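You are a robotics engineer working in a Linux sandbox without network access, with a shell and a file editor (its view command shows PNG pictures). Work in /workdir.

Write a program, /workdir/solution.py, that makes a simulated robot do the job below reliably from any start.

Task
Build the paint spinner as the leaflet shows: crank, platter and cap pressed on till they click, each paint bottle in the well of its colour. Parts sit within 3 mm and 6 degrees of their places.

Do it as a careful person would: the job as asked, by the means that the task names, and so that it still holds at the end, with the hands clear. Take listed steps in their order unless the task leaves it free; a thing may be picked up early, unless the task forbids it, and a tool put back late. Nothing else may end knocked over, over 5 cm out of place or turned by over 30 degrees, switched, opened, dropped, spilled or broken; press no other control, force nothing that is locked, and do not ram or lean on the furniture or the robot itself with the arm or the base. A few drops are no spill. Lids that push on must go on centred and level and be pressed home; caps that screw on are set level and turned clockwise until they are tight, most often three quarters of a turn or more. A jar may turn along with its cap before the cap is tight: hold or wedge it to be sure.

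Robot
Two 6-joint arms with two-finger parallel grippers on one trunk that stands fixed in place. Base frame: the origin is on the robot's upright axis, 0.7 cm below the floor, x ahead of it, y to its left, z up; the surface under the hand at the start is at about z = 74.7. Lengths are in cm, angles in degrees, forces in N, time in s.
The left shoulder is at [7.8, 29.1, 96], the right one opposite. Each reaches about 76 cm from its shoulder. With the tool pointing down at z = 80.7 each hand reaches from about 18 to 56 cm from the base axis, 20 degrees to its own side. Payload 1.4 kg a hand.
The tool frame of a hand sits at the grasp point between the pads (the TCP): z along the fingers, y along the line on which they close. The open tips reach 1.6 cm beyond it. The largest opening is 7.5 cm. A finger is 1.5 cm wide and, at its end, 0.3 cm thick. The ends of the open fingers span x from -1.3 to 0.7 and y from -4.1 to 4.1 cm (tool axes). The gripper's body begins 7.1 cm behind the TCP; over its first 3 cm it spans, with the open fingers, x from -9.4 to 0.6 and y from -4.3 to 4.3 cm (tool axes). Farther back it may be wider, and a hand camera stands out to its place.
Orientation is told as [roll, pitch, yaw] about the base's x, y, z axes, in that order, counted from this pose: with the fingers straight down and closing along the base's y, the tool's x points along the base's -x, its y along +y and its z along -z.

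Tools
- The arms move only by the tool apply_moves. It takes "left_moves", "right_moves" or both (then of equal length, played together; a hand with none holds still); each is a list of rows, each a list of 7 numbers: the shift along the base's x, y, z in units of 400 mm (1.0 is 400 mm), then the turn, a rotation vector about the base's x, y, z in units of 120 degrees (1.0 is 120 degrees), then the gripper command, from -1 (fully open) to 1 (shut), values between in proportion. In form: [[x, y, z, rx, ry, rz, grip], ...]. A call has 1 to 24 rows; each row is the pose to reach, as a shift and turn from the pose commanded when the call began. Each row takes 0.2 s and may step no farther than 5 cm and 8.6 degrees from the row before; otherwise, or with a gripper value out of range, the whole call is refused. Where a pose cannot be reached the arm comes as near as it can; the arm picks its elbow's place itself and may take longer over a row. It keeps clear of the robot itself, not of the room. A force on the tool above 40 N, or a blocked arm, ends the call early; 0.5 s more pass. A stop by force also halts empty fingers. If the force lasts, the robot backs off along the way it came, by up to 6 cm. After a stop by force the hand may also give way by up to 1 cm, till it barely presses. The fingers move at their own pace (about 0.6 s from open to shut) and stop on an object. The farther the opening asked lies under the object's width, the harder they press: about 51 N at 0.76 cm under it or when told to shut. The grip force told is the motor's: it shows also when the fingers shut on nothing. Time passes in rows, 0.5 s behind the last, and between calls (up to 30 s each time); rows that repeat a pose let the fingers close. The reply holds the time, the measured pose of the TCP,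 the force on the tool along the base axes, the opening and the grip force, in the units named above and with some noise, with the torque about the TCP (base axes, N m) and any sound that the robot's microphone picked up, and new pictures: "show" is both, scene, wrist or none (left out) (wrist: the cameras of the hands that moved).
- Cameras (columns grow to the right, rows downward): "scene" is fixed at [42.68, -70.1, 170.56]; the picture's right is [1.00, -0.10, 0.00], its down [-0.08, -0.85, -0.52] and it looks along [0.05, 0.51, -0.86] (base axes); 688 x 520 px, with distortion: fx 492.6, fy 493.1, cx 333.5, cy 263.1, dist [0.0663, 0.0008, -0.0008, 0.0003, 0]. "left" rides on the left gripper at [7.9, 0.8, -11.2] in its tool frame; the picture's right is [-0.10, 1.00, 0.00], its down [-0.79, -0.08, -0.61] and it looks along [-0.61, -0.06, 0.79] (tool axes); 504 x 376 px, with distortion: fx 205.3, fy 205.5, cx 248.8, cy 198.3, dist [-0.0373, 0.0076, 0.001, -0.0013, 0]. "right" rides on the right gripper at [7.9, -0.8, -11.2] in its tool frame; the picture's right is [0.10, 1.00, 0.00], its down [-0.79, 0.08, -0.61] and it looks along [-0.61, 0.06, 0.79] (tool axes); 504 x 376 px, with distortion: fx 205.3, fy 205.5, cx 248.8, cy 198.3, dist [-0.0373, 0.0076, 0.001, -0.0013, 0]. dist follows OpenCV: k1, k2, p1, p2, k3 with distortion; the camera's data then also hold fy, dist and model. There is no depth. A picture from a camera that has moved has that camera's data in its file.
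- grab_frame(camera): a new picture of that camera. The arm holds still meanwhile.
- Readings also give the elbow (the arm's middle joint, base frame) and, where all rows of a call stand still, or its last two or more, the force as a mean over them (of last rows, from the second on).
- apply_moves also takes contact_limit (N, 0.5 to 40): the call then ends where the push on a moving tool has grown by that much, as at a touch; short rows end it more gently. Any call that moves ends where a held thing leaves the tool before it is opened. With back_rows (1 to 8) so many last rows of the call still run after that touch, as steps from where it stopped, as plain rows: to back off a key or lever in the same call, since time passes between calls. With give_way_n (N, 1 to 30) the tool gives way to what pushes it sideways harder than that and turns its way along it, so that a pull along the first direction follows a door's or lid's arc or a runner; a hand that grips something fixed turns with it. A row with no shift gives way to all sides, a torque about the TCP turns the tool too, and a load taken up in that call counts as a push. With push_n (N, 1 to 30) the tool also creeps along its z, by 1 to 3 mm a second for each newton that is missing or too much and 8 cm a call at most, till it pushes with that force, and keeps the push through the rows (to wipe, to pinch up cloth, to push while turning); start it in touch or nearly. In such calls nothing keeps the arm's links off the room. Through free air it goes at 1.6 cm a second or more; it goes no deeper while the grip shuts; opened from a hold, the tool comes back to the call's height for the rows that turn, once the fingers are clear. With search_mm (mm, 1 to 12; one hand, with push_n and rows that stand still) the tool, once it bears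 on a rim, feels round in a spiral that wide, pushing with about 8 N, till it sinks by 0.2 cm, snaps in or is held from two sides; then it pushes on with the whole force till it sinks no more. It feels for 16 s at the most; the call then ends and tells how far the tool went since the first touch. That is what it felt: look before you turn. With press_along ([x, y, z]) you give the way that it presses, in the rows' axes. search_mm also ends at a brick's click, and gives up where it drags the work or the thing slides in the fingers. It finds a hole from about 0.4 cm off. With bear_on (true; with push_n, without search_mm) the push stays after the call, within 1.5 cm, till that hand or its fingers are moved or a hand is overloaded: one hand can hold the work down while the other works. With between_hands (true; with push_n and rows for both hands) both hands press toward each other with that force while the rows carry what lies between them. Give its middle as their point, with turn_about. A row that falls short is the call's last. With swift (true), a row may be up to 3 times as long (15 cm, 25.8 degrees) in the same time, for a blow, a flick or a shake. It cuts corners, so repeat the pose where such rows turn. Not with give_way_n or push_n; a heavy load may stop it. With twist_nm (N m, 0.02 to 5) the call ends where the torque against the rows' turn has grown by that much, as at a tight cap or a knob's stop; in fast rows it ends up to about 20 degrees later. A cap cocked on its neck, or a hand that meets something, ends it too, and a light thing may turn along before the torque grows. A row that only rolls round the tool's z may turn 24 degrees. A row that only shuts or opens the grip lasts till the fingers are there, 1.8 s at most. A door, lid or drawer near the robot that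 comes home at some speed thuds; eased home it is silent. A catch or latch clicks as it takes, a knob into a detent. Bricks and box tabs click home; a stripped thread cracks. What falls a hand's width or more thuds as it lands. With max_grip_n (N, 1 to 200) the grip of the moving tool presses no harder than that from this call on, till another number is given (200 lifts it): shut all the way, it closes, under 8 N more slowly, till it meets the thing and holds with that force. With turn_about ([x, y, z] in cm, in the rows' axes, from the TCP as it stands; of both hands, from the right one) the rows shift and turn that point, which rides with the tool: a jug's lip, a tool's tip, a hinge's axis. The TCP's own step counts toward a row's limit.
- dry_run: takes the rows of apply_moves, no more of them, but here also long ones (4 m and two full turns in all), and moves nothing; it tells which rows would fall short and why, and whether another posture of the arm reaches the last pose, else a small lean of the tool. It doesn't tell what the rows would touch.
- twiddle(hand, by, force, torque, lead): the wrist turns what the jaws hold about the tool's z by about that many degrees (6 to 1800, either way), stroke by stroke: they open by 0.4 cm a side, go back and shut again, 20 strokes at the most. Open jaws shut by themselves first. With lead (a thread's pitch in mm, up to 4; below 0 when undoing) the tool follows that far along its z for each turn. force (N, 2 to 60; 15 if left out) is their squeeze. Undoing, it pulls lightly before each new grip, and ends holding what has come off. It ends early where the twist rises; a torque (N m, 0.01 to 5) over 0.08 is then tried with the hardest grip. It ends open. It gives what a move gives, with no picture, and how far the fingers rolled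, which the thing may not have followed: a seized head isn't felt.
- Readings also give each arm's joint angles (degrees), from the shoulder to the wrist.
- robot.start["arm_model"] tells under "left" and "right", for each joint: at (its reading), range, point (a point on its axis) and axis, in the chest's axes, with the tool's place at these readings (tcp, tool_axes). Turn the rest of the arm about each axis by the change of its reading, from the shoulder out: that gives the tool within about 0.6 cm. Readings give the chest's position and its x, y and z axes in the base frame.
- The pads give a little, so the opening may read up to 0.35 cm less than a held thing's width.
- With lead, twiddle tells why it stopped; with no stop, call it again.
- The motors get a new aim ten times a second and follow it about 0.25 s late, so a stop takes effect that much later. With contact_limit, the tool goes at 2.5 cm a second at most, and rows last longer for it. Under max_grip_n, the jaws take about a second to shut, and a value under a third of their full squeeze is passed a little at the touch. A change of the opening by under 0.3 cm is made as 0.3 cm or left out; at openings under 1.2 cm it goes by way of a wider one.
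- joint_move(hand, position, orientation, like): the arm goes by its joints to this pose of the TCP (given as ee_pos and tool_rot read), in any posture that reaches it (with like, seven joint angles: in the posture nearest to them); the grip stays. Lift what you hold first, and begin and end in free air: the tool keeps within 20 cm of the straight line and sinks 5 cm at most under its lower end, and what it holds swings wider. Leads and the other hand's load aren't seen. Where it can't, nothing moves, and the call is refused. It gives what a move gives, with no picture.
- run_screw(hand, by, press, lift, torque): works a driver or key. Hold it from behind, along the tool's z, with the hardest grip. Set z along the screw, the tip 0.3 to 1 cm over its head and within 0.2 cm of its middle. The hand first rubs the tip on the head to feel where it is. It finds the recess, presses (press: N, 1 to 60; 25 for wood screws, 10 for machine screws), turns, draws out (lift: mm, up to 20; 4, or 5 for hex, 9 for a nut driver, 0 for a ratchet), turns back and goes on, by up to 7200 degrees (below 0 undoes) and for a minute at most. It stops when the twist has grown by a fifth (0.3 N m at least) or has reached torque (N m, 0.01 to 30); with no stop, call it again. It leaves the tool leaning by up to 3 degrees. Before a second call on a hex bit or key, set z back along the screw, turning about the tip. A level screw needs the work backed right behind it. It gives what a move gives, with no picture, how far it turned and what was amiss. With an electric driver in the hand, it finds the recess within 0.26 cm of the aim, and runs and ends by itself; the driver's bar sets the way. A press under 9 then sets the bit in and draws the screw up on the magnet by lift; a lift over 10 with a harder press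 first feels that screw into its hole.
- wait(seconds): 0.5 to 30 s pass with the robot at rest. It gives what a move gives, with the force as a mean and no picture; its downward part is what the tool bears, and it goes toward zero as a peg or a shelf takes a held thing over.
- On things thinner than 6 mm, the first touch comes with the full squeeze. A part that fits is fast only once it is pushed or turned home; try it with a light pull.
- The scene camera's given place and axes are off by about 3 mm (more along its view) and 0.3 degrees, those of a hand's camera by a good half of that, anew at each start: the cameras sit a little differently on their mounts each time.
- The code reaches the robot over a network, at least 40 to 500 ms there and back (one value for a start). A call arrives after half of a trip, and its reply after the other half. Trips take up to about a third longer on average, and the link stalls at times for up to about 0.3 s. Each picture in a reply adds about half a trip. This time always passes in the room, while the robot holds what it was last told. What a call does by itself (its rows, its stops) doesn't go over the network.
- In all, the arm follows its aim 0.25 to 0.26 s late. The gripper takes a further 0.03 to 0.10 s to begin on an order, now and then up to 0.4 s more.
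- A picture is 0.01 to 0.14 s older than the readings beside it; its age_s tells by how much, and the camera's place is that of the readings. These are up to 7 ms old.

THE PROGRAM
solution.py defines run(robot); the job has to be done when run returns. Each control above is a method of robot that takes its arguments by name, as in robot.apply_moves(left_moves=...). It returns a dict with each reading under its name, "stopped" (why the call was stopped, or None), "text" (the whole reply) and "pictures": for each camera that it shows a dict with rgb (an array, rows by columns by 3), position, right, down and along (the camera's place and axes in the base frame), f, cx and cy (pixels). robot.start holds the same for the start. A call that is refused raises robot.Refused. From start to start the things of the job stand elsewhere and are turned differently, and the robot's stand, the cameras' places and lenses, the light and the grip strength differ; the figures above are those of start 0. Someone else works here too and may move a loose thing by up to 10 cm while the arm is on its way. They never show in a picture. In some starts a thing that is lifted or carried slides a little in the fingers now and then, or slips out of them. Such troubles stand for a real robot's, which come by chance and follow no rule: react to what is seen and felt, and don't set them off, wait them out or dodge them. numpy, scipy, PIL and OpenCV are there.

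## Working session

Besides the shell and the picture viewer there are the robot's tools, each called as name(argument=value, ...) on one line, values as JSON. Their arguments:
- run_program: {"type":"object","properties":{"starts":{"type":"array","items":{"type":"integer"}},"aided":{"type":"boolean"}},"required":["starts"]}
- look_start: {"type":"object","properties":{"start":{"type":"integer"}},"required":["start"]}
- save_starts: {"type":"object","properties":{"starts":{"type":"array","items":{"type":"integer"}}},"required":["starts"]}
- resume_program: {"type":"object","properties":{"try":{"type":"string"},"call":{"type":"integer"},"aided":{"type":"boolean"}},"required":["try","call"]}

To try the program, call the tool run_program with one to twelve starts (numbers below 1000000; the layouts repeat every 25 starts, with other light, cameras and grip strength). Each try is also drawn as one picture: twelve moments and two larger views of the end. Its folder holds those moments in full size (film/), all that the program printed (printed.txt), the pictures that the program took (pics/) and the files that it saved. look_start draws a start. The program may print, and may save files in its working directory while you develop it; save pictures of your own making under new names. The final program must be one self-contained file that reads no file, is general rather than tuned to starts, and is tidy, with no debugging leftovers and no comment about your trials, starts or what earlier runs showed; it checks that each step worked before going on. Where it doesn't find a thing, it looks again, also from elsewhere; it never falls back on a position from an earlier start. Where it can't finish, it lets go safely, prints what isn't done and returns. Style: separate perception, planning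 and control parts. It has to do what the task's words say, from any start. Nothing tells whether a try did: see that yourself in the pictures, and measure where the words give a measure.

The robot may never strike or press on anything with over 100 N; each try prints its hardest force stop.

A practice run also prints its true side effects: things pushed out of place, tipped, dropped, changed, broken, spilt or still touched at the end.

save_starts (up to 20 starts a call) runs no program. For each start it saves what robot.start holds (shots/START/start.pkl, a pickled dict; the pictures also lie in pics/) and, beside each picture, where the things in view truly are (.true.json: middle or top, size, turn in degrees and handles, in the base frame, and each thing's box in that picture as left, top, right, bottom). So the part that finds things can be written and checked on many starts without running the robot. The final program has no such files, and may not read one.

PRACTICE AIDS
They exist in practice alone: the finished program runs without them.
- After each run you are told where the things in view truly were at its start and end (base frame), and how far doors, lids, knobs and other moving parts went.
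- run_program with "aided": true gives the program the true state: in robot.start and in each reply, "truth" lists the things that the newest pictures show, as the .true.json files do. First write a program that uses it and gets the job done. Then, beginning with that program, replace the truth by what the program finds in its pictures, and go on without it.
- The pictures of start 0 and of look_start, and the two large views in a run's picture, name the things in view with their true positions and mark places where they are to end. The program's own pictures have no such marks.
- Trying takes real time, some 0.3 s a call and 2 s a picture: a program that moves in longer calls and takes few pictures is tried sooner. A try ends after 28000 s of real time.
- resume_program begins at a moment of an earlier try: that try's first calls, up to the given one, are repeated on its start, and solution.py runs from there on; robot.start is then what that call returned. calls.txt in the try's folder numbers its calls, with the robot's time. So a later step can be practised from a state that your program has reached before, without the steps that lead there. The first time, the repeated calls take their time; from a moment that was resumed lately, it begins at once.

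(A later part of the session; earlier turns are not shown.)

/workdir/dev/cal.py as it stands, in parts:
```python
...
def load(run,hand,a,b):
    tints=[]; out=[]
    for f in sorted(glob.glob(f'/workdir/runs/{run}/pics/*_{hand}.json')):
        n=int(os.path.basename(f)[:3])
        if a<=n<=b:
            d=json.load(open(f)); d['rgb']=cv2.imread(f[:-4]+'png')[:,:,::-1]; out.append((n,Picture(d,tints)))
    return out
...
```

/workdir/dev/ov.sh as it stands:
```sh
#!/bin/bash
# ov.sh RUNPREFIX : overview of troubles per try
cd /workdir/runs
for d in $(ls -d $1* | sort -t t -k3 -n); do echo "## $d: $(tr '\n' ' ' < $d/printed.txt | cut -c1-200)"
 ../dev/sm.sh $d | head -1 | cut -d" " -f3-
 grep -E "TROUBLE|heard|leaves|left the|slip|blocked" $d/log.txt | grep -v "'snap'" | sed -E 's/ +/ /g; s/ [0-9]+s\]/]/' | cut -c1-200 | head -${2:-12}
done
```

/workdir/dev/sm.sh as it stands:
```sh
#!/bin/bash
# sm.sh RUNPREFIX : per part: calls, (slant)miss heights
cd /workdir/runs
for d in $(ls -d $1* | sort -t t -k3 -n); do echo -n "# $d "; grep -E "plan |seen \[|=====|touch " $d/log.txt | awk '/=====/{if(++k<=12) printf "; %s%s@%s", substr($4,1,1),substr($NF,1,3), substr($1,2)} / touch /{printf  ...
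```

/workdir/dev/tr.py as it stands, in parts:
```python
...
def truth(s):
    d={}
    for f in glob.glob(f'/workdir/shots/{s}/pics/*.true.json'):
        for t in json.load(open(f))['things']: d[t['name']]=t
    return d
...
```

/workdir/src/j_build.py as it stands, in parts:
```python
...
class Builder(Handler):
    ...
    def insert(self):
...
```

run_program(starts=[101,103,114,115,116,141])

```text
start 101: the program ran to its end; ended at 831 s after 485 calls; force stops 0; side effects: none; picture: runs/044_start101/film.png
truly, at the start (base frame, cm): spinner base middle [46.9, 1.9, 76.9], turned -86.0 degrees; red gear middle [37.9, -36.2, 77.9], turned -38.0 degrees; yellow gear middle [60.2, -23.4, 76.0], turned -12.0 degrees; blue gear middle [55.5, -36.6, 77.5], turned -88.0 degrees; gear bridge middle [46.2, -29.4, 76.7], turned -88.0 degrees; splash guard middle [54.5, 48.8, 76.9], turned -159.0 degrees; round card middle [40.3, 26.9, 76.9], turned -80.0 degrees; red paint bottle middle [37.4, -47.4, 78.0], turned 49.0 degrees; yellow paint bottle middle [49.4, -49.7, 78.0], turned 103.0 degrees; blue paint bottle middle [34.7, -12.0, 78.0], turned 100.0 degrees; orange crank middle [30.0, -29.4, 74.8], turned -2.0 degrees; black platter middle [66.9, 31.9, 75.6], turned -16.0 degrees; purple cap middle [30.6, 38.1, 76.0], turned 11.0 degrees; bowl board middle [45.0, 34.7, 75.8], turned -80.0 degrees; gear board middle [46.7, -29.4, 75.0], turned -88.0 degrees
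truly, at the end (base frame, cm): spinner base middle [46.9, 1.9, 76.9], turned -86.0 degrees; blue gear middle [49.7, -3.4, 78.8], turned 114.0 degrees; gear bridge middle [49.4, 1.3, 79.7], turned -86.0 degrees; splash guard middle [48.9, 8.1, 81.7], turned 153.0 degrees; round card middle [48.9, 8.0, 83.1], turned -52.0 degrees; red paint bottle middle [40.7, 0.4, 80.0], turned 142.0 degrees; yellow paint bottle middle [41.1, -4.6, 80.0], turned -174.0 degrees; blue paint bottle middle [41.4, -9.5, 80.0], turned 102.0 degrees; orange crank middle [49.7, -4.7, 82.6], turned -89.0 degrees; black platter middle [49.0, 8.0, 83.1], turned -43.0 degrees; purple cap middle [49.0, 8.0, 84.5], turned -33.0 degrees; bowl board middle [45.0, 34.7, 75.8], turned -80.0 degrees; gear board middle [46.7, -29.4, 75.0], turned -88.0 degrees
The paint spinner is built.

start 103: the program ran to its end; ended at 927 s after 469 calls; force stops 1, the hardest at 45 N; side effects: none; picture: runs/044_start103/film.png
truly, at the start (base frame, cm): spinner base middle [45.4, 9.3, 77.2], turned -85.0 degrees; red gear middle [31.5, 2.0, 77.4], turned -6.0 degrees; yellow gear middle [56.5, -16.4, 76.2], turned 58.0 degrees; blue gear middle [51.6, -27.6, 77.8], turned -84.0 degrees; gear bridge middle [41.9, -21.0, 77.0], turned -84.0 degrees; splash guard middle [39.2, 53.5, 77.2], turned 8.0 degrees; round card middle [29.7, 33.2, 77.2], turned -82.0 degrees; red paint bottle middle [24.0, 1.8, 78.3], turned -80.0 degrees; yellow paint bottle middle [42.3, -38.6, 78.3], turned -137.0 degrees; blue paint bottle middle [64.9, -28.0, 78.3], turned 133.0 degrees; orange crank middle [27.3, -18.8, 75.5], turned -171.0 degrees; black platter middle [42.6, 35.0, 76.7], turned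 -82.0 degrees; purple cap middle [59.2, 39.4, 75.5], turned 31.0 degrees; gear board middle [42.4, -21.0, 75.3], turned -84.0 degrees; bowl board middle [34.7, 40.8, 76.1], turned -82.0 degrees
truly, at the end (base frame, cm): spinner base middle [45.4, 9.3, 77.2], turned -85.0 degrees; yellow gear middle [47.8, 10.9, 77.6], turned -58.0 degrees; blue gear middle [48.3, 4.0, 79.1], turned 100.0 degrees; gear bridge middle [48.0, 8.7, 80.0], turned -85.0 degrees; splash guard middle [47.4, 15.4, 82.0], turned -74.0 degrees; round card middle [47.3, 15.4, 83.4], turned 149.0 degrees; red paint bottle middle [39.3, 7.8, 80.3], turned -101.0 degrees; yellow paint bottle middle [39.7, 2.7, 80.3], turned -55.0 degrees; blue paint bottle middle [40.2, -2.2, 80.3], turned 171.0 degrees; orange crank middle [48.5, 2.7, 82.9], turned -83.0 degrees; black platter middle [47.3, 15.5, 83.4], turned -103.0 degrees; purple cap middle [47.3, 15.5, 84.8], turned 26.0 degrees; bowl board middle [34.7, 40.8, 76.1], turned -82.0 degrees
The paint spinner is built.

start 114: the program ran to its end; ended at 751 s after 476 calls; force stops 0; side effects: none; picture: runs/044_start114/film.png
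truly, at the start (base frame, cm): spinner base middle [50.5, 3.1, 76.3], turned -84.0 degrees; red gear middle [33.6, -37.4, 76.6], turned -34.0 degrees; yellow gear middle [67.5, -15.0, 74.6], turned -55.0 degrees; blue gear middle [64.7, -36.5, 77.0], turned -157.0 degrees; gear bridge middle [49.9, -28.2, 76.2], turned -84.0 degrees; splash guard middle [40.7, 45.5, 76.4], turned -101.0 degrees; round card middle [38.7, 27.9, 76.4], turned -80.0 degrees; red paint bottle middle [38.3, -46.8, 74.7], turned 5.0 degrees; yellow paint bottle middle [62.1, -24.1, 78.3], turned 143.0 degrees; blue paint bottle middle [36.3, -9.4, 77.5], turned -134.0 degrees; orange crank middle [33.4, -31.2, 74.3], turned -133.0 degrees; black platter middle [51.5, 30.2, 75.9], turned -80.0 degrees; purple cap middle [35.2, 4.1, 74.6], turned -12.0 degrees; gear board middle [50.4, -28.2, 74.4], turned -84.0 degrees; bowl board middle [43.4, 35.6, 75.3], turned -80.0 degrees
truly, at the end (base frame, cm): spinner base middle [50.4, 3.1, 76.3], turned -84.0 degrees; blue gear middle [53.6, -2.0, 78.3], turned 14.0 degrees; gear bridge middle [53.0, 2.6, 79.2], turned -83.0 degrees; splash guard middle [52.2, 9.3, 81.2], turned -152.0 degrees; round card middle [52.2, 9.3, 82.5], turned -119.0 degrees; red paint bottle middle [44.4, 1.5, 79.5], turned 102.0 degrees; yellow paint bottle middle [44.9, -3.6, 79.5], turned -158.0 degrees; blue paint bottle middle [45.5, -8.6, 79.5], turned -144.0 degrees; orange crank middle [53.7, -3.4, 82.1], turned -85.0 degrees; black platter middle [52.2, 9.3, 82.6], turned -103.0 degrees; purple cap middle [52.2, 9.3, 84.0], turned 3.0 degrees; bowl board middle [43.4, 35.6, 75.3], turned -80.0 degrees
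The paint spinner is built.

start 115: the program ran to its end; ended at 1061 s after 543 calls; force stops 0; side effects: none; picture: runs/044_start115/film.png
truly, at the start (base frame, cm): spinner base middle [46.6, 5.6, 76.5], turned -93.0 degrees; red gear middle [30.8, -42.6, 74.7], turned -4.0 degrees; yellow gear middle [32.0, -25.9, 75.6], turned 45.0 degrees; blue gear middle [58.9, -15.7, 76.9], turned 86.0 degrees; gear bridge middle [41.7, -24.7, 76.4], turned -93.0 degrees; splash guard middle [58.7, 53.7, 76.5], turned 4.0 degrees; round card middle [40.8, 34.8, 76.6], turned -98.0 degrees; red paint bottle middle [71.4, -21.1, 77.7], turned 144.0 degrees; yellow paint bottle middle [49.3, -42.0, 77.7], turned 170.0 degrees; blue paint bottle middle [31.9, 2.4, 77.7], turned -102.0 degrees; orange crank middle [31.5, -12.6, 75.3], turned 40.0 degrees; black platter middle [53.7, 33.0, 76.1], turned -98.0 degrees; purple cap middle [43.5, 57.6, 74.8], turned -157.0 degrees; gear board middle [42.2, -24.7, 74.6], turned -93.0 degrees; bowl board middle [47.6, 40.7, 75.5], turned -98.0 degrees
truly, at the end (base frame, cm): spinner base middle [46.6, 5.6, 76.5], turned -93.0 degrees; yellow gear middle [49.2, 7.0, 76.9], turned -116.0 degrees; blue gear middle [48.9, 0.0, 78.5], turned -102.0 degrees; gear bridge middle [49.1, 4.7, 79.4], turned -93.0 degrees; splash guard middle [49.4, 11.5, 81.4], turned -71.0 degrees; round card middle [49.3, 11.5, 82.7], turned -170.0 degrees; red paint bottle middle [40.4, 4.9, 79.7], turned 123.0 degrees; yellow paint bottle middle [40.2, -0.1, 79.7], turned -124.0 degrees; blue paint bottle middle [39.9, -5.1, 79.7], turned -114.0 degrees; orange crank middle [48.8, -1.3, 82.3], turned -92.0 degrees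; black platter middle [49.4, 11.5, 82.8], turned -125.0 degrees; purple cap middle [49.4, 11.5, 84.2], turned -71.0 degrees; bowl board middle [47.6, 40.7, 75.5], turned -98.0 degrees; gear board middle [42.2, -24.7, 74.6], turned -93.0 degrees
The paint spinner is built.

start 116: the program ran to its end; ended at 908 s after 499 calls; force stops 0; side effects: none; picture: runs/044_start116/film.png
truly, at the start (base frame, cm): spinner base middle [43.8, 7.6, 78.0], turned -85.0 degrees; red gear middle [33.1, -40.9, 78.2], turned 3.0 degrees; yellow gear middle [58.1, -21.4, 77.0], turned -143.0 degrees; blue gear middle [70.1, -23.8, 77.8], turned 14.0 degrees; gear bridge middle [43.0, -23.1, 77.8], turned -85.0 degrees; splash guard middle [47.2, 54.6, 77.9], turned -79.0 degrees; round card middle [35.1, 33.3, 78.0], turned -94.0 degrees; red paint bottle middle [62.3, -35.5, 79.1], turned -178.0 degrees; yellow paint bottle middle [29.5, 5.5, 79.1], turned -6.0 degrees; blue paint bottle middle [50.5, -44.4, 79.1], turned -47.0 degrees; orange crank middle [29.9, 17.3, 75.9], turned -40.0 degrees; black platter middle [48.1, 32.5, 77.5], turned -94.0 degrees; purple cap middle [23.4, 27.7, 76.3], turned -144.0 degrees; bowl board middle [41.5, 39.8, 76.9], turned -94.0 degrees; gear board middle [43.5, -23.0, 76.1], turned -85.0 degrees
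truly, at the end (base frame, cm): spinner base middle [43.8, 7.6, 78.0], turned -85.0 degrees; yellow gear middle [46.2, 9.3, 78.4], turned 83.0 degrees; blue gear middle [46.7, 2.4, 79.9], turned -92.0 degrees; gear bridge middle [46.4, 7.1, 80.8], turned -85.0 degrees; splash guard middle [45.8, 13.9, 82.8], turned -137.0 degrees; round card middle [45.8, 13.8, 84.2], turned 13.0 degrees; red paint bottle middle [37.7, 6.0, 81.1], turned -108.0 degrees; yellow paint bottle middle [38.2, 1.1, 81.1], turned -9.0 degrees; blue paint bottle middle [38.5, -3.9, 81.1], turned 12.0 degrees; orange crank middle [46.8, 1.1, 83.7], turned -87.0 degrees; black platter middle [45.7, 13.8, 84.2], turned -116.0 degrees; purple cap middle [45.7, 13.8, 85.6], turned 68.0 degrees; bowl board middle [41.6, 39.7, 76.9], turned -94.0 degrees
The paint spinner is built.

start 141: the program ran to its end; ended at 705 s after 423 calls; force stops 0; side effects: none; picture: runs/044_start141/film.png
truly, at the start (base frame, cm): spinner base middle [36.4, -25.6, 76.4], turned -130.0 degrees; yellow gear middle [25.9, -56.2, 75.4], turned 172.0 degrees; blue gear middle [32.8, -66.4, 76.2], turned -31.0 degrees; gear bridge middle [14.1, -46.7, 76.2], turned -130.0 degrees; splash guard middle [72.0, 5.2, 76.3], turned -124.0 degrees; round card middle [48.4, -1.2, 76.4], turned -139.0 degrees; red paint bottle middle [19.0, -69.1, 77.5], turned 137.0 degrees; yellow paint bottle middle [24.7, -17.0, 77.5], turned -51.0 degrees; blue paint bottle middle [4.3, -67.1, 77.5], turned -92.0 degrees; orange crank middle [33.3, -8.9, 74.3], turned -85.0 degrees; black platter middle [57.0, -11.0, 75.9], turned -139.0 degrees; purple cap middle [36.2, 3.0, 74.7], turned 171.0 degrees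; gear board middle [14.5, -47.0, 74.5], turned -130.0 degrees; bowl board middle [57.5, -1.2, 75.3], turned -139.0 degrees
truly, at the end (base frame, cm): spinner base middle [36.4, -25.6, 76.4], turned -130.0 degrees; yellow gear middle [25.9, -56.2, 75.4], turned 172.0 degrees; blue gear middle [32.8, -66.4, 76.2], turned -31.0 degrees; gear bridge middle [14.1, -46.7, 76.2], turned -130.0 degrees; splash guard middle [72.0, 5.2, 76.3], turned -124.0 degrees; round card middle [48.4, -1.2, 76.4], turned -139.0 degrees; red paint bottle middle [19.0, -69.1, 77.5], turned 137.0 degrees; yellow paint bottle middle [24.7, -17.0, 77.5], turned -51.0 degrees; blue paint bottle middle [4.3, -67.1, 77.5], turned -92.0 degrees; orange crank middle [33.3, -8.9, 74.3], turned -85.0 degrees; black platter middle [57.0, -11.0, 75.9], turned -139.0 degrees; purple cap middle [36.2, 3.0, 74.7], turned 171.0 degrees; gear board middle [14.5, -47.0, 74.5], turned -130.0 degrees
Stopped: the red gear is not in sight.
Not done: red gear, yellow gear, blue gear, gear bridge, orange crank, splash guard, black platter, round card, purple cap, blue paint bottle, yellow paint bottle, red paint bottle.
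```

look_start(start=141)

```text
time: 0.0
left_ee_pos: [27.22, -2.59, 95.74]
left_tool_rot: [-0.5, 0.0, -0.3]
left_ft_force: [-1.0, 0.8, 0.7]
left_moment: [0.01, -0.02, 0.02]
left_finger_gap: 7.49
left_grasp_force: 0.2
left_joint angles: [51.7, 32.3, 0.0, 68.1, 79.2, 89.7, 51.4]
left_elbow: [16.01, 17.29, 118.29]
right_ee_pos: [18.62, -63.12, 95.67]
right_tool_rot: [-0.3, 0.1, -0.3]
right_ft_force: [0.6, -1.1, 0.2]
right_moment: [-0.02, 0.04, 0.0]
right_finger_gap: 7.49
right_grasp_force: 0.0
right_joint angles: [-62.7, 22.2, 0.0, 83.3, 74.3, 90.2, -62.4]
right_elbow: [11.5, -40.6, 120.5]
chest position: [-0.01, -0.01, 96.0]
chest axes: [[1.0, 0.0, 0.0], [0.0, 1.0, 0.0], [0.0, 0.0, 1.0]]
pictures: runs/045_start141/pics/000_scene.png, runs/045_start141/pics/000_right.png, runs/045_start141/pics/000_left.png
```

```bash
cd /workdir && ls shots | tr '\n' ' '; cat dev/tr.py; dev/ov.sh 044 8
```

```text
0 1 10 11 12 13 14 15 16 17 18 19 2 20 21 22 23 24 25 26 27 28 29 3 30 31 33 34 35 36 37 38 39 4 41 42 43 44 45 46 5 6 7 8 9 import json,glob,pickle,numpy as np
def truth(s):
    d={}
    for f in glob.glob(f'/workdir/shots/{s}/pics/*.true.json'):
        for t in json.load(open(f))['things']: d[t['name']]=t
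    return d
if __name__=='__main__':
    T=[truth(s) for s in range(25)]
    names=sorted({n for t in T for n in t})
    for n in names:
        print(n)
        for s,t in enumerate(T):
            if n in t:
                q=t[n]; print('  ',s,q['centre'],q['size'],q['yaw'],q['tilt'],q['foot_top_z'],{k:v for k,v in q.items() if k not in('name','centre','size','yaw','tilt','foot_top_z','box')} or '')
## 044_start101: The paint spinner is built. 
; rgea@46; ygea@77; bgea@106; gbri@134; ocra@164 v t; sgua@240; bpla@272 t; rcar@317 t; pcap@368; bbot@394; ybot@422; rbot@451
## 044_start103: The paint spinner is built. 
; rgea@46 1.1; ygea@73; bgea@100; gbri@131; ocra@154 v t; sgua@252; bpla@277; rcar@305 t; pcap@356; bbot@386; ybot@411; rbot@436
## 044_start114: The paint spinner is built. 
; rgea@46 1.9 1.6; ygea@82 2.3; bgea@117; gbri@144; ocra@167 v t; sgua@244; bpla@271; rcar@297 t; pcap@347; bbot@373; ybot@398; rbot@422 v
## 044_start115: The paint spinner is built. 
; rgea@46 v; ygea@113; bgea@137 0.5; gbri@168; ocra@191 v t; sgua@287; bpla@316; rcar@341 t; pcap@396 v t; bbot@457; ybot@484; rbot@508
## 044_start116: The paint spinner is built. 
; rgea@63 2.4; ygea@90; bgea@116; gbri@141; ocra@168 v t; sgua@274; bpla@300; rcar@328 t; pcap@385 v; bbot@412; ybot@436; rbot@462
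## 044_start141: Stopped: the red gear is not in sight. Not done: red gear, yellow gear, blue gear, gear bridge, orange crank, splash guard, black platter, round card, purple cap, blue paint bottle, yellow paint bottl
; rgea@63
[102] TROUBLE the red gear is not in sight
[142] TROUBLE the red gear is not in sight
[182] TROUBLE the red gear is not in sight
[222] TROUBLE the red gear is not in sight
[262] TROUBLE the red gear is not in sight
[302] TROUBLE the red gear is not in sight
[342] TROUBLE the red gear is not in sight
[382] TROUBLE the red gear is not in sight
```

View /workdir/runs/045_start141/pics/000_scene.png

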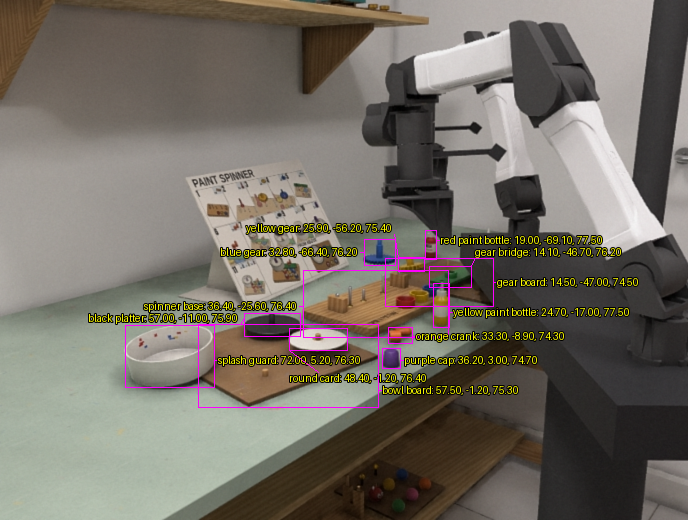

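View /workdir/runs/044_start141/film.png

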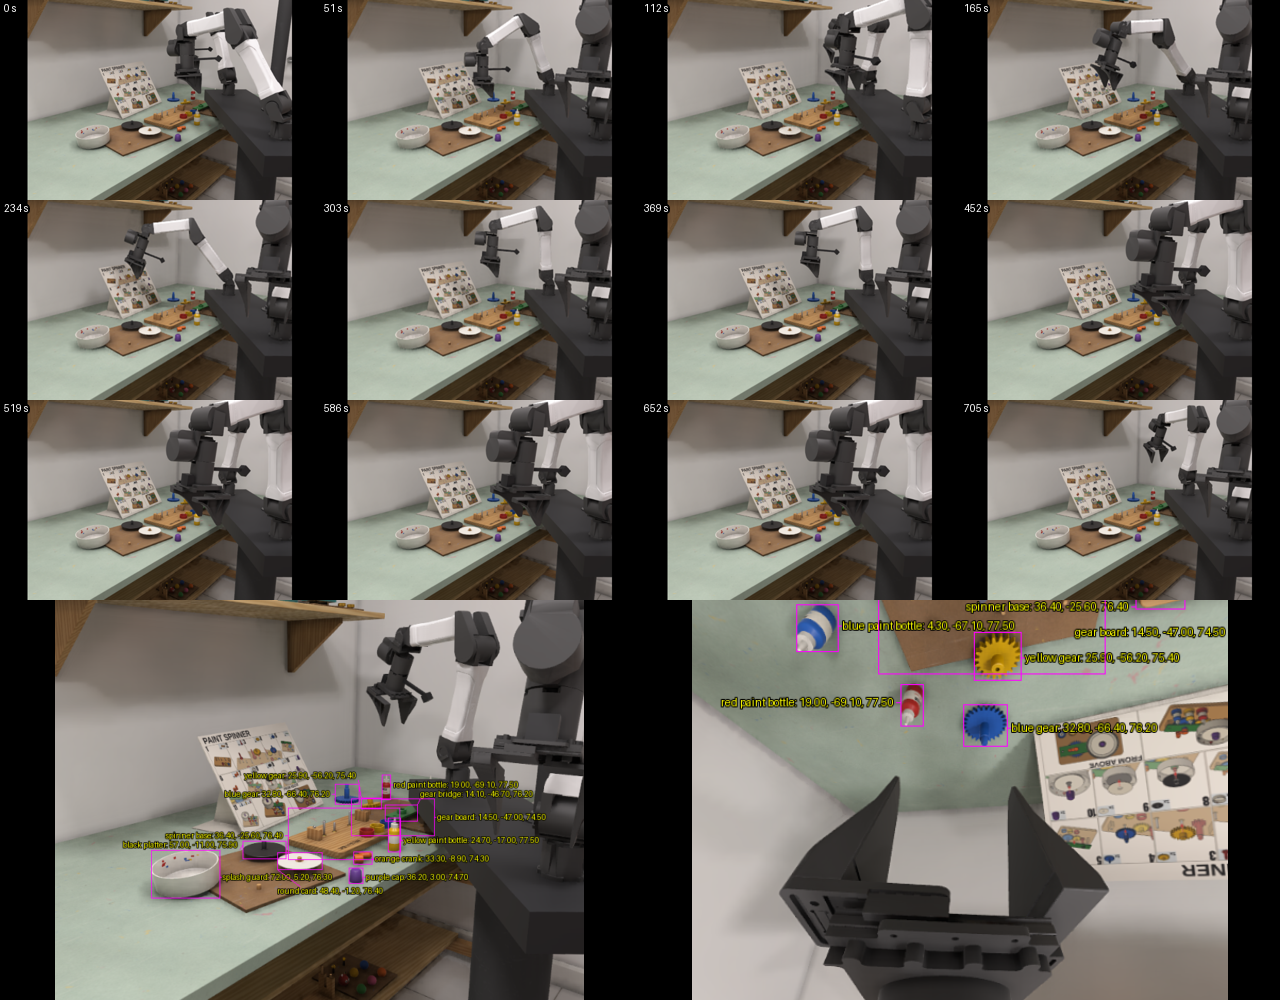

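```bash
cd /workdir && cat runs/045_start141/pics/000_scene.json; echo; python3 - <<'EOF'
import pickle,glob,numpy as np,sys
sys.path.insert(0,'dev')
from tr import truth
for s in range(47):
    try: d=pickle.load(open(f'shots/{s}/start.pkl','rb'))
    except Exception as e: print(s,'none'); continue
    t=truth(s)['spinner base']
    print(s,t['centre'],t['yaw'],np.round(d['pictures']['scene']['position']),np.round(d['left_ee_pos']),np.round(d['right_ee_pos']))
EOF
```

```text
{"position": [47.23, 111.18, 119.07], "right": [-0.9999, 0.0131, 0.0], "down": [0.0034, 0.255, -0.9669], "along": [-0.0127, -0.9669, -0.255], "f": 696.3, "cx": 333.5, "cy": 263.1, "fy": 697.0, "dist": [0.0663, 0.0008, -0.0008, 0.0003, 0], "model": "radial", "age_s": 0.111}
0 [52.5, 5.3, 77.7] -89.0 [ 43. -70. 171.] [ 29.  16. 103.] [ 27. -45. 102.]
1 [46.9, 1.9, 77.4] -86.0 [-51.  92. 213.] [30. 14. 97.] [ 27. -45.  97.]
2 [53.2, -1.2, 77.8] -93.0 [  6. -71. 159.] [ 31.  13. 100.] [ 31. -12.  97.]
3 [45.4, 9.3, 77.4] -85.0 [-31.  60. 141.] [34. 20. 97.] [ 28. -44.  97.]
4 [50.3, -4.4, 76.9] -91.0 [ -4.  34. 173.] [32.  9. 96.] [ 23. -50. 100.]
5 [47.8, -5.4, 77.1] -90.0 [ -3.  71. 198.] [27.  3. 96.] [ 32. -24. 103.]
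6 [48.6, -1.5, 76.3] -91.0 [  6.  -2. 221.] [32.  9. 96.] [ 33. -21.  96.]
7 [47.2, 11.7, 77.6] -99.0 [  7. 128. 161.] [34. 21. 97.] [ 28. -43.  97.]
8 [51.9, 13.3, 77.3] -86.0 [ 11. -41. 172.] [ 32.  38. 102.] [ 31. -38.  96.]
9 [51.3, 15.5, 77.7] -89.0 [  6.  88. 155.] [33. 21. 97.] [ 29. -42. 100.]
10 [51.5, -2.8, 76.6] -91.0 [ 34. -40. 186.] [ 30.  15. 102.] [ 31. -13.  96.]
11 [52.9, 5.7, 76.8] -91.0 [-73. 163. 211.] [ 26.   8. 101.] [ 25. -47. 101.]
12 [51.0, -3.3, 76.7] -85.0 [ 31.  91. 144.] [27.  5. 96.] [ 30. -25. 103.]
13 [49.0, -4.3, 76.3] -89.0 [ 12. -74. 165.] [32. 11. 96.] [ 24. -49.  98.]
14 [50.5, 3.1, 77.9] -84.0 [ 11.  76. 152.] [32. 11. 97.] [ 26. -47.  97.]
15 [46.6, 5.6, 77.9] -93.0 [  5.  94. 194.] [28. 28. 97.] [ 30. -39.  97.]
16 [43.8, 7.6, 78.0] -85.0 [ 25. -67. 166.] [ 31.  12. 100.] [ 26. -46.  97.]
17 [55.3, 0.3, 77.7] -99.0 [ 48.  60. 173.] [ 28.  44. 102.] [ 24. -48.  99.]
18 [48.3, 15.8, 76.9] -91.0 [ 25. -57. 169.] [33. 26. 96.] [ 29. -41.  96.]
19 [46.9, 0.6, 76.6] -94.0 [ 42. -73. 166.] [ 27.  44. 100.] [ 24. -48.  99.]
20 [55.9, 11.1, 76.4] -91.0 [ 29. 106. 192.] [36. 17. 96.] [ 35. -18.  96.]
21 [48.2, -2.2, 77.4] -95.0 [  2. -72. 194.] [34. 20. 97.] [ 32. -11.  99.]
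22 [49.8, 2.8, 76.8] -93.0 [ 16.  84. 146.] [31. 12. 96.] [ 26. -47. 102.]
23 [57.9, 13.1, 77.4] -89.0 [ 36. -47. 178.] [30. 15. 99.] [ 28. -44.  96.]
24 [49.2, -4.5, 77.5] -87.0 [-51. 116. 187.] [27.  4. 97.] [ 30. -25. 101.]
25 [52.5, 5.3, 76.2] -89.0 [ 21. -15. 191.] [34. 21. 95.] [ 27. -45.  99.]
26 [46.9, 1.9, 76.3] -86.0 [-21.  52. 202.] [34. 21. 96.] [ 27. -45.  98.]
27 [53.2, -1.2, 76.8] -93.0 [ 24.  18. 192.] [35. 18. 96.] [ 27. -46.  98.]
28 [45.4, 9.3, 76.8] -85.0 [ 21.  -2. 188.] [35. 18. 96.] [ 31. -12.  96.]
29 [50.3, -4.4, 76.8] -91.0 [-17.  67. 191.] [27.  5. 96.] [ 23. -50. 101.]
30 [47.8, -5.4, 77.0] -90.0 [ 11. 108. 226.] [27.  6. 96.] [ 22. -50. 101.]
31 [48.6, -1.5, 77.5] -91.0 [ 29. -76. 159.] [31. 13. 97.] [ 25. -48.  97.]
32 none
33 [51.9, 13.3, 77.2] -86.0 [ -4. 195. 217.] [27. 29. 96.] [ 31. -38.  96.]
34 [51.3, 15.5, 76.3] -89.0 [ 43. -57. 173.] [35. 19. 96.] [ 29. -42.  96.]
35 [51.5, -2.8, 76.3] -91.0 [ 15.  10. 189.] [ 25.  10. 101.] [ 35. -18.  96.]
36 [52.9, 5.7, 77.9] -91.0 [-28.  94. 232.] [30. 14. 97.] [ 34. -20.  97.]
37 [51.0, -3.3, 77.5] -85.0 [ 51.  82. 160.] [27.  4. 97.] [ 31. -25. 101.]
38 [49.0, -4.3, 77.8] -89.0 [  1.  42. 173.] [27.  6. 97.] [ 24. -48.  97.]
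39 [50.5, 3.1, 76.1] -84.0 [ 11.  11. 223.] [ 31.  12. 100.] [ 32. -53.  95.]
40 none
41 [43.8, 7.6, 77.9] -85.0 [ 18. -65. 166.] [31. 12. 97.] [ 27. -46.  97.]
42 [55.3, 0.3, 76.3] -99.0 [ 57.  86. 140.] [31. 12. 96.] [ 34. -20.  96.]
43 [48.3, 15.8, 77.4] -91.0 [ -8. 124. 170.] [32. 23. 97.] [ 29. -41.  97.]
44 [46.9, 0.6, 77.7] -94.0 [ 26. -67. 171.] [31. 13. 99.] [ 33. -22. 101.]
45 [55.9, 11.1, 77.5] -91.0 [ 38.  75. 177.] [ 26.   9. 100.] [ 27. -46.  97.]
46 [48.2, -2.2, 76.4] -95.0 [  4. -68. 146.] [38. 22. 96.] [ 32. -11.  96.]
```

save_starts(starts=[141,166,191,216,241,266,200,201,202,203,204,205,206,207,208,209,210,211,212,213])

```text
shots/141: start.pkl, pics/000_scene.true.json, pics/000_right.true.json, pics/000_left.true.json
shots/166: start.pkl, pics/000_scene.true.json, pics/000_right.true.json, pics/000_left.true.json
shots/191: start.pkl, pics/000_scene.true.json, pics/000_right.true.json, pics/000_left.true.json
shots/216: start.pkl, pics/000_scene.true.json, pics/000_right.true.json, pics/000_left.true.json
shots/241: start.pkl, pics/000_scene.true.json, pics/000_right.true.json, pics/000_left.true.json
shots/266: start.pkl, pics/000_scene.true.json, pics/000_right.true.json, pics/000_left.true.json
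shots/200: start.pkl, pics/000_scene.true.json, pics/000_right.true.json, pics/000_left.true.json
shots/201: start.pkl, pics/000_scene.true.json, pics/000_right.true.json, pics/000_left.true.json
shots/202: start.pkl, pics/000_scene.true.json, pics/000_right.true.json, pics/000_left.true.json
shots/203: start.pkl, pics/000_scene.true.json, pics/000_right.true.json, pics/000_left.true.json
shots/204: start.pkl, pics/000_scene.true.json, pics/000_right.true.json, pics/000_left.true.json
shots/205: start.pkl, pics/000_scene.true.json, pics/000_right.true.json, pics/000_left.true.json
shots/206: start.pkl, pics/000_scene.true.json, pics/000_right.true.json, pics/000_left.true.json
shots/207: start.pkl, pics/000_scene.true.json, pics/000_right.true.json, pics/000_left.true.json
shots/208: start.pkl, pics/000_scene.true.json, pics/000_right.true.json, pics/000_left.true.json
shots/209: start.pkl, pics/000_scene.true.json, pics/000_right.true.json, pics/000_left.true.json
shots/210: start.pkl, pics/000_scene.true.json, pics/000_right.true.json, pics/000_left.true.json
shots/211: start.pkl, pics/000_scene.true.json, pics/000_right.true.json, pics/000_left.true.json
shots/212: start.pkl, pics/000_scene.true.json, pics/000_right.true.json, pics/000_left.true.json
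shots/213: start.pkl, pics/000_scene.true.json, pics/000_right.true.json, pics/000_left.true.json
```

```bash
cd /workdir && cat > dev/stands.py <<'EOF'
import os,sys,numpy as np
sys.path.insert(0,'/workdir/dev')
from tr import truth
S=sorted(int(s) for s in os.listdir('/workdir/shots')); n=0
for s in S:
    if s<25: continue
    a,b=truth(s%25),truth(s); k=[x for x in a if x in b]
    A=np.array([a[x]['centre'][:2] for x in k]); B=np.array([b[x]['centre'][:2] for x in k])
    za=(A-A.mean(0))@[1,1j]; zb=(B-B.mean(0))@[1,1j]; r=(zb*za.conj()).sum(); r/=abs(r)
    t=B.mean(0)@[1,1j]-r*(A.mean(0)@[1,1j]); res=abs(zb-r*za).max()
    if abs(np.degrees(np.angle(r)))>.5 or abs(t)>.5 or res>1.5: print(s,s%25,'turn %.1f shift %.1f %.1f res %.1f'%(np.degrees(np.angle(r)),t.real,t.imag,res),len(k))
    else: n+=1
print(n,'as their layout')
EOF
python3 dev/stands.py
```

```text
141 16 turn -45.0 shift 0.0 0.0 res 0.1 14
166 16 turn 0.0 shift 4.5 5.4 res 0.1 15
216 16 turn 0.0 shift 4.5 5.4 res 0.1 15
241 16 turn -45.0 shift 0.0 0.0 res 0.1 13
266 16 turn 0.0 shift 4.5 5.4 res 0.1 15
35 as their layout
```

save_starts(starts=[214,215,217,218,219,220,221,222,223,224,225,226,227,228,229,230,231,232,233,234])

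```text
shots/214: start.pkl, pics/000_scene.true.json, pics/000_right.true.json, pics/000_left.true.json
shots/215: start.pkl, pics/000_scene.true.json, pics/000_right.true.json, pics/000_left.true.json
shots/217: start.pkl, pics/000_scene.true.json, pics/000_right.true.json, pics/000_left.true.json
shots/218: start.pkl, pics/000_scene.true.json, pics/000_right.true.json, pics/000_left.true.json
shots/219: start.pkl, pics/000_scene.true.json, pics/000_right.true.json, pics/000_left.true.json
shots/220: start.pkl, pics/000_scene.true.json, pics/000_right.true.json, pics/000_left.true.json
shots/221: start.pkl, pics/000_scene.true.json, pics/000_right.true.json, pics/000_left.true.json
shots/222: start.pkl, pics/000_scene.true.json, pics/000_right.true.json, pics/000_left.true.json
shots/223: start.pkl, pics/000_scene.true.json, pics/000_right.true.json, pics/000_left.true.json
shots/224: start.pkl, pics/000_scene.true.json, pics/000_right.true.json, pics/000_left.true.json
shots/225: start.pkl, pics/000_scene.true.json, pics/000_right.true.json, pics/000_left.true.json
shots/226: start.pkl, pics/000_scene.true.json, pics/000_right.true.json, pics/000_left.true.json
shots/227: start.pkl, pics/000_scene.true.json, pics/000_right.true.json, pics/000_left.true.json
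shots/228: start.pkl, pics/000_scene.true.json, pics/000_right.true.json, pics/000_left.true.json
shots/229: start.pkl, pics/000_scene.true.json, pics/000_right.true.json, pics/000_left.true.json
shots/230: start.pkl, pics/000_scene.true.json, pics/000_right.true.json, pics/000_left.true.json
shots/231: start.pkl, pics/000_scene.true.json, pics/000_right.true.json, pics/000_left.true.json
shots/232: start.pkl, pics/000_scene.true.json, pics/000_right.true.json, pics/000_left.true.json
shots/233: start.pkl, pics/000_scene.true.json, pics/000_right.true.json, pics/000_left.true.json
shots/234: start.pkl, pics/000_scene.true.json, pics/000_right.true.json, pics/000_left.true.json
```

save_starts(starts=[500000,500001,500002,500003,500004,500005,500006,500007,500008,500009,500010,500011,500012,500013,500014,500015,500016,500017,500018,500019])

```text
shots/500000: start.pkl, pics/000_scene.true.json, pics/000_right.true.json, pics/000_left.true.json
shots/500001: start.pkl, pics/000_scene.true.json, pics/000_right.true.json, pics/000_left.true.json
shots/500002: start.pkl, pics/000_scene.true.json, pics/000_right.true.json, pics/000_left.true.json
shots/500003: start.pkl, pics/000_scene.true.json, pics/000_right.true.json, pics/000_left.true.json
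shots/500004: start.pkl, pics/000_scene.true.json, pics/000_right.true.json, pics/000_left.true.json
shots/500005: start.pkl, pics/000_scene.true.json, pics/000_right.true.json, pics/000_left.true.json
shots/500006: start.pkl, pics/000_scene.true.json, pics/000_right.true.json, pics/000_left.true.json
shots/500007: start.pkl, pics/000_scene.true.json, pics/000_right.true.json, pics/000_left.true.json
shots/500008: start.pkl, pics/000_scene.true.json, pics/000_right.true.json, pics/000_left.true.json
shots/500009: start.pkl, pics/000_scene.true.json, pics/000_right.true.json, pics/000_left.true.json
shots/500010: start.pkl, pics/000_scene.true.json, pics/000_right.true.json, pics/000_left.true.json
shots/500011: start.pkl, pics/000_scene.true.json, pics/000_right.true.json, pics/000_left.true.json
shots/500012: start.pkl, pics/000_scene.true.json, pics/000_right.true.json, pics/000_left.true.json
shots/500013: start.pkl, pics/000_scene.true.json, pics/000_right.true.json, pics/000_left.true.json
shots/500014: start.pkl, pics/000_scene.true.json, pics/000_right.true.json, pics/000_left.true.json
shots/500015: start.pkl, pics/000_scene.true.json, pics/000_right.true.json, pics/000_left.true.json
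shots/500016: start.pkl, pics/000_scene.true.json, pics/000_right.true.json, pics/000_left.true.json
shots/500017: start.pkl, pics/000_scene.true.json, pics/000_right.true.json, pics/000_left.true.json
shots/500018: start.pkl, pics/000_scene.true.json, pics/000_right.true.json, pics/000_left.true.json
shots/500019: start.pkl, pics/000_scene.true.json, pics/000_right.true.json, pics/000_left.true.json
```

```bash
cd /workdir && python3 dev/stands.py
```

```text
141 16 turn -45.0 shift 0.0 0.0 res 0.1 14
166 16 turn 0.0 shift 4.5 5.4 res 0.1 15
216 16 turn 0.0 shift 4.5 5.4 res 0.1 15
241 16 turn -45.0 shift 0.0 0.0 res 0.1 13
266 16 turn 0.0 shift 4.5 5.4 res 0.1 15
500003 3 turn 0.0 shift 1.0 -10.0 res 0.1 15
500016 16 turn -45.0 shift 0.0 0.0 res 0.1 15
73 as their layout
```

save_starts(starts=[300,301,302,303,304,305,306,307,308,309,310,311,312,313,314,315,316,317,318,319])

```text
shots/300: start.pkl, pics/000_scene.true.json, pics/000_right.true.json, pics/000_left.true.json
shots/301: start.pkl, pics/000_scene.true.json, pics/000_right.true.json, pics/000_left.true.json
shots/302: start.pkl, pics/000_scene.true.json, pics/000_right.true.json, pics/000_left.true.json
shots/303: start.pkl, pics/000_scene.true.json, pics/000_right.true.json, pics/000_left.true.json
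shots/304: start.pkl, pics/000_scene.true.json, pics/000_right.true.json, pics/000_left.true.json
shots/305: start.pkl, pics/000_scene.true.json, pics/000_right.true.json, pics/000_left.true.json
shots/306: start.pkl, pics/000_scene.true.json, pics/000_right.true.json, pics/000_left.true.json
shots/307: start.pkl, pics/000_scene.true.json, pics/000_right.true.json, pics/000_left.true.json
shots/308: start.pkl, pics/000_scene.true.json, pics/000_right.true.json, pics/000_left.true.json
shots/309: start.pkl, pics/000_scene.true.json, pics/000_right.true.json, pics/000_left.true.json
shots/310: start.pkl, pics/000_scene.true.json, pics/000_right.true.json, pics/000_left.true.json
shots/311: start.pkl, pics/000_scene.true.json, pics/000_right.true.json, pics/000_left.true.json
shots/312: start.pkl, pics/000_scene.true.json, pics/000_right.true.json, pics/000_left.true.json
shots/313: start.pkl, pics/000_scene.true.json, pics/000_right.true.json, pics/000_left.true.json
shots/314: start.pkl, pics/000_scene.true.json, pics/000_right.true.json, pics/000_left.true.json
shots/315: start.pkl, pics/000_scene.true.json, pics/000_right.true.json, pics/000_left.true.json
shots/316: start.pkl, pics/000_scene.true.json, pics/000_right.true.json, pics/000_left.true.json
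shots/317: start.pkl, pics/000_scene.true.json, pics/000_right.true.json, pics/000_left.true.json
shots/318: start.pkl, pics/000_scene.true.json, pics/000_right.true.json, pics/000_left.true.json
shots/319: start.pkl, pics/000_scene.true.json, pics/000_right.true.json, pics/000_left.true.json
```

save_starts(starts=[320,321,322,323,324,325,326,327,328,329,330,331,332,333,334,335,336,337,338,339])

```text
shots/320: start.pkl, pics/000_scene.true.json, pics/000_right.true.json, pics/000_left.true.json
shots/321: start.pkl, pics/000_scene.true.json, pics/000_right.true.json, pics/000_left.true.json
shots/322: start.pkl, pics/000_scene.true.json, pics/000_right.true.json, pics/000_left.true.json
shots/323: start.pkl, pics/000_scene.true.json, pics/000_right.true.json, pics/000_left.true.json
shots/324: start.pkl, pics/000_scene.true.json, pics/000_right.true.json, pics/000_left.true.json
shots/325: start.pkl, pics/000_scene.true.json, pics/000_right.true.json, pics/000_left.true.json
shots/326: start.pkl, pics/000_scene.true.json, pics/000_right.true.json, pics/000_left.true.json
shots/327: start.pkl, pics/000_scene.true.json, pics/000_right.true.json, pics/000_left.true.json
shots/328: start.pkl, pics/000_scene.true.json, pics/000_right.true.json, pics/000_left.true.json
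shots/329: start.pkl, pics/000_scene.true.json, pics/000_right.true.json, pics/000_left.true.json
shots/330: start.pkl, pics/000_scene.true.json, pics/000_right.true.json, pics/000_left.true.json
shots/331: start.pkl, pics/000_scene.true.json, pics/000_right.true.json, pics/000_left.true.json
shots/332: start.pkl, pics/000_scene.true.json, pics/000_right.true.json, pics/000_left.true.json
shots/333: start.pkl, pics/000_scene.true.json, pics/000_right.true.json, pics/000_left.true.json
shots/334: start.pkl, pics/000_scene.true.json, pics/000_right.true.json, pics/000_left.true.json
shots/335: start.pkl, pics/000_scene.true.json, pics/000_right.true.json, pics/000_left.true.json
shots/336: start.pkl, pics/000_scene.true.json, pics/000_right.true.json, pics/000_left.true.json
shots/337: start.pkl, pics/000_scene.true.json, pics/000_right.true.json, pics/000_left.true.json
shots/338: start.pkl, pics/000_scene.true.json, pics/000_right.true.json, pics/000_left.true.json
shots/339: start.pkl, pics/000_scene.true.json, pics/000_right.true.json, pics/000_left.true.json
```

save_starts(starts=[340,341,342,343,344,345,346,347,348,349,350,351,352,353,354,355,356,357,358,359])

```text
shots/340: start.pkl, pics/000_scene.true.json, pics/000_right.true.json, pics/000_left.true.json
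shots/341: start.pkl, pics/000_scene.true.json, pics/000_right.true.json, pics/000_left.true.json
shots/342: start.pkl, pics/000_scene.true.json, pics/000_right.true.json, pics/000_left.true.json
shots/343: start.pkl, pics/000_scene.true.json, pics/000_right.true.json, pics/000_left.true.json
shots/344: start.pkl, pics/000_scene.true.json, pics/000_right.true.json, pics/000_left.true.json
shots/345: start.pkl, pics/000_scene.true.json, pics/000_right.true.json, pics/000_left.true.json
shots/346: start.pkl, pics/000_scene.true.json, pics/000_right.true.json, pics/000_left.true.json
shots/347: start.pkl, pics/000_scene.true.json, pics/000_right.true.json, pics/000_left.true.json
shots/348: start.pkl, pics/000_scene.true.json, pics/000_right.true.json, pics/000_left.true.json
shots/349: start.pkl, pics/000_scene.true.json, pics/000_right.true.json, pics/000_left.true.json
shots/350: start.pkl, pics/000_scene.true.json, pics/000_right.true.json, pics/000_left.true.json
shots/351: start.pkl, pics/000_scene.true.json, pics/000_right.true.json, pics/000_left.true.json
shots/352: start.pkl, pics/000_scene.true.json, pics/000_right.true.json, pics/000_left.true.json
shots/353: start.pkl, pics/000_scene.true.json, pics/000_right.true.json, pics/000_left.true.json
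shots/354: start.pkl, pics/000_scene.true.json, pics/000_right.true.json, pics/000_left.true.json
shots/355: start.pkl, pics/000_scene.true.json, pics/000_right.true.json, pics/000_left.true.json
shots/356: start.pkl, pics/000_scene.true.json, pics/000_right.true.json, pics/000_left.true.json
shots/357: start.pkl, pics/000_scene.true.json, pics/000_right.true.json, pics/000_left.true.json
shots/358: start.pkl, pics/000_scene.true.json, pics/000_right.true.json, pics/000_left.true.json
shots/359: start.pkl, pics/000_scene.true.json, pics/000_right.true.json, pics/000_left.true.json
```

save_starts(starts=[360,361,362,363,364,365,366,367,368,369,370,371,372,373,374,378,403,428,453,478])

```text
shots/360: start.pkl, pics/000_scene.true.json, pics/000_right.true.json, pics/000_left.true.json
shots/361: start.pkl, pics/000_scene.true.json, pics/000_right.true.json, pics/000_left.true.json
shots/362: start.pkl, pics/000_scene.true.json, pics/000_right.true.json, pics/000_left.true.json
shots/363: start.pkl, pics/000_scene.true.json, pics/000_right.true.json, pics/000_left.true.json
shots/364: start.pkl, pics/000_scene.true.json, pics/000_right.true.json, pics/000_left.true.json
shots/365: start.pkl, pics/000_scene.true.json, pics/000_right.true.json, pics/000_left.true.json
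shots/366: start.pkl, pics/000_scene.true.json, pics/000_right.true.json, pics/000_left.true.json
shots/367: start.pkl, pics/000_scene.true.json, pics/000_right.true.json, pics/000_left.true.json
shots/368: start.pkl, pics/000_scene.true.json, pics/000_right.true.json, pics/000_left.true.json
shots/369: start.pkl, pics/000_scene.true.json, pics/000_right.true.json, pics/000_left.true.json
shots/370: start.pkl, pics/000_scene.true.json, pics/000_right.true.json, pics/000_left.true.json
shots/371: start.pkl, pics/000_scene.true.json, pics/000_right.true.json, pics/000_left.true.json
shots/372: start.pkl, pics/000_scene.true.json, pics/000_right.true.json, pics/000_left.true.json
shots/373: start.pkl, pics/000_scene.true.json, pics/000_right.true.json, pics/000_left.true.json
shots/374: start.pkl, pics/000_scene.true.json, pics/000_right.true.json, pics/000_left.true.json
shots/378: start.pkl, pics/000_scene.true.json, pics/000_right.true.json, pics/000_left.true.json
shots/403: start.pkl, pics/000_scene.true.json, pics/000_right.true.json, pics/000_left.true.json
shots/428: start.pkl, pics/000_scene.true.json, pics/000_right.true.json, pics/000_left.true.json
shots/453: start.pkl, pics/000_scene.true.json, pics/000_right.true.json, pics/000_left.true.json
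shots/478: start.pkl, pics/000_scene.true.json, pics/000_right.true.json, pics/000_left.true.json
```

save_starts(starts=[375,376,377,379,380,381,382,383,384,385,386,387,388,389,390,391,392,393,394,395])

```text
shots/375: start.pkl, pics/000_scene.true.json, pics/000_right.true.json, pics/000_left.true.json
shots/376: start.pkl, pics/000_scene.true.json, pics/000_right.true.json, pics/000_left.true.json
shots/377: start.pkl, pics/000_scene.true.json, pics/000_right.true.json, pics/000_left.true.json
shots/379: start.pkl, pics/000_scene.true.json, pics/000_right.true.json, pics/000_left.true.json
shots/380: start.pkl, pics/000_scene.true.json, pics/000_right.true.json, pics/000_left.true.json
shots/381: start.pkl, pics/000_scene.true.json, pics/000_right.true.json, pics/000_left.true.json
shots/382: start.pkl, pics/000_scene.true.json, pics/000_right.true.json, pics/000_left.true.json
shots/383: start.pkl, pics/000_scene.true.json, pics/000_right.true.json, pics/000_left.true.json
shots/384: start.pkl, pics/000_scene.true.json, pics/000_right.true.json, pics/000_left.true.json
shots/385: start.pkl, pics/000_scene.true.json, pics/000_right.true.json, pics/000_left.true.json
shots/386: start.pkl, pics/000_scene.true.json, pics/000_right.true.json, pics/000_left.true.json
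shots/387: start.pkl, pics/000_scene.true.json, pics/000_right.true.json, pics/000_left.true.json
shots/388: start.pkl, pics/000_scene.true.json, pics/000_right.true.json, pics/000_left.true.json
shots/389: start.pkl, pics/000_scene.true.json, pics/000_right.true.json, pics/000_left.true.json
shots/390: start.pkl, pics/000_scene.true.json, pics/000_right.true.json, pics/000_left.true.json
shots/391: start.pkl, pics/000_scene.true.json, pics/000_right.true.json, pics/000_left.true.json
shots/392: start.pkl, pics/000_scene.true.json, pics/000_right.true.json, pics/000_left.true.json
shots/393: start.pkl, pics/000_scene.true.json, pics/000_right.true.json, pics/000_left.true.json
shots/394: start.pkl, pics/000_scene.true.json, pics/000_right.true.json, pics/000_left.true.json
shots/395: start.pkl, pics/000_scene.true.json, pics/000_right.true.json, pics/000_left.true.json
```

save_starts(starts=[396,397,398,399,416,441,466,491,401,405,407,415,418,419,420,421,422,423,424,432])

```text
shots/396: start.pkl, pics/000_scene.true.json, pics/000_right.true.json, pics/000_left.true.json
shots/397: start.pkl, pics/000_scene.true.json, pics/000_right.true.json, pics/000_left.true.json
shots/398: start.pkl, pics/000_scene.true.json, pics/000_right.true.json, pics/000_left.true.json
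shots/399: start.pkl, pics/000_scene.true.json, pics/000_right.true.json, pics/000_left.true.json
shots/416: start.pkl, pics/000_scene.true.json, pics/000_right.true.json, pics/000_left.true.json
shots/441: start.pkl, pics/000_scene.true.json, pics/000_right.true.json, pics/000_left.true.json
shots/466: start.pkl, pics/000_scene.true.json, pics/000_right.true.json, pics/000_left.true.json
shots/491: start.pkl, pics/000_scene.true.json, pics/000_right.true.json, pics/000_left.true.json
shots/401: start.pkl, pics/000_scene.true.json, pics/000_right.true.json, pics/000_left.true.json
shots/405: start.pkl, pics/000_scene.true.json, pics/000_right.true.json, pics/000_left.true.json
shots/407: start.pkl, pics/000_scene.true.json, pics/000_right.true.json, pics/000_left.true.json
shots/415: start.pkl, pics/000_scene.true.json, pics/000_right.true.json, pics/000_left.true.json
shots/418: start.pkl, pics/000_scene.true.json, pics/000_right.true.json, pics/000_left.true.json
shots/419: start.pkl, pics/000_scene.true.json, pics/000_right.true.json, pics/000_left.true.json
shots/420: start.pkl, pics/000_scene.true.json, pics/000_right.true.json, pics/000_left.true.json
shots/421: start.pkl, pics/000_scene.true.json, pics/000_right.true.json, pics/000_left.true.json
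shots/422: start.pkl, pics/000_scene.true.json, pics/000_right.true.json, pics/000_left.true.json
shots/423: start.pkl, pics/000_scene.true.json, pics/000_right.true.json, pics/000_left.true.json
shots/424: start.pkl, pics/000_scene.true.json, pics/000_right.true.json, pics/000_left.true.json
shots/432: start.pkl, pics/000_scene.true.json, pics/000_right.true.json, pics/000_left.true.json
```

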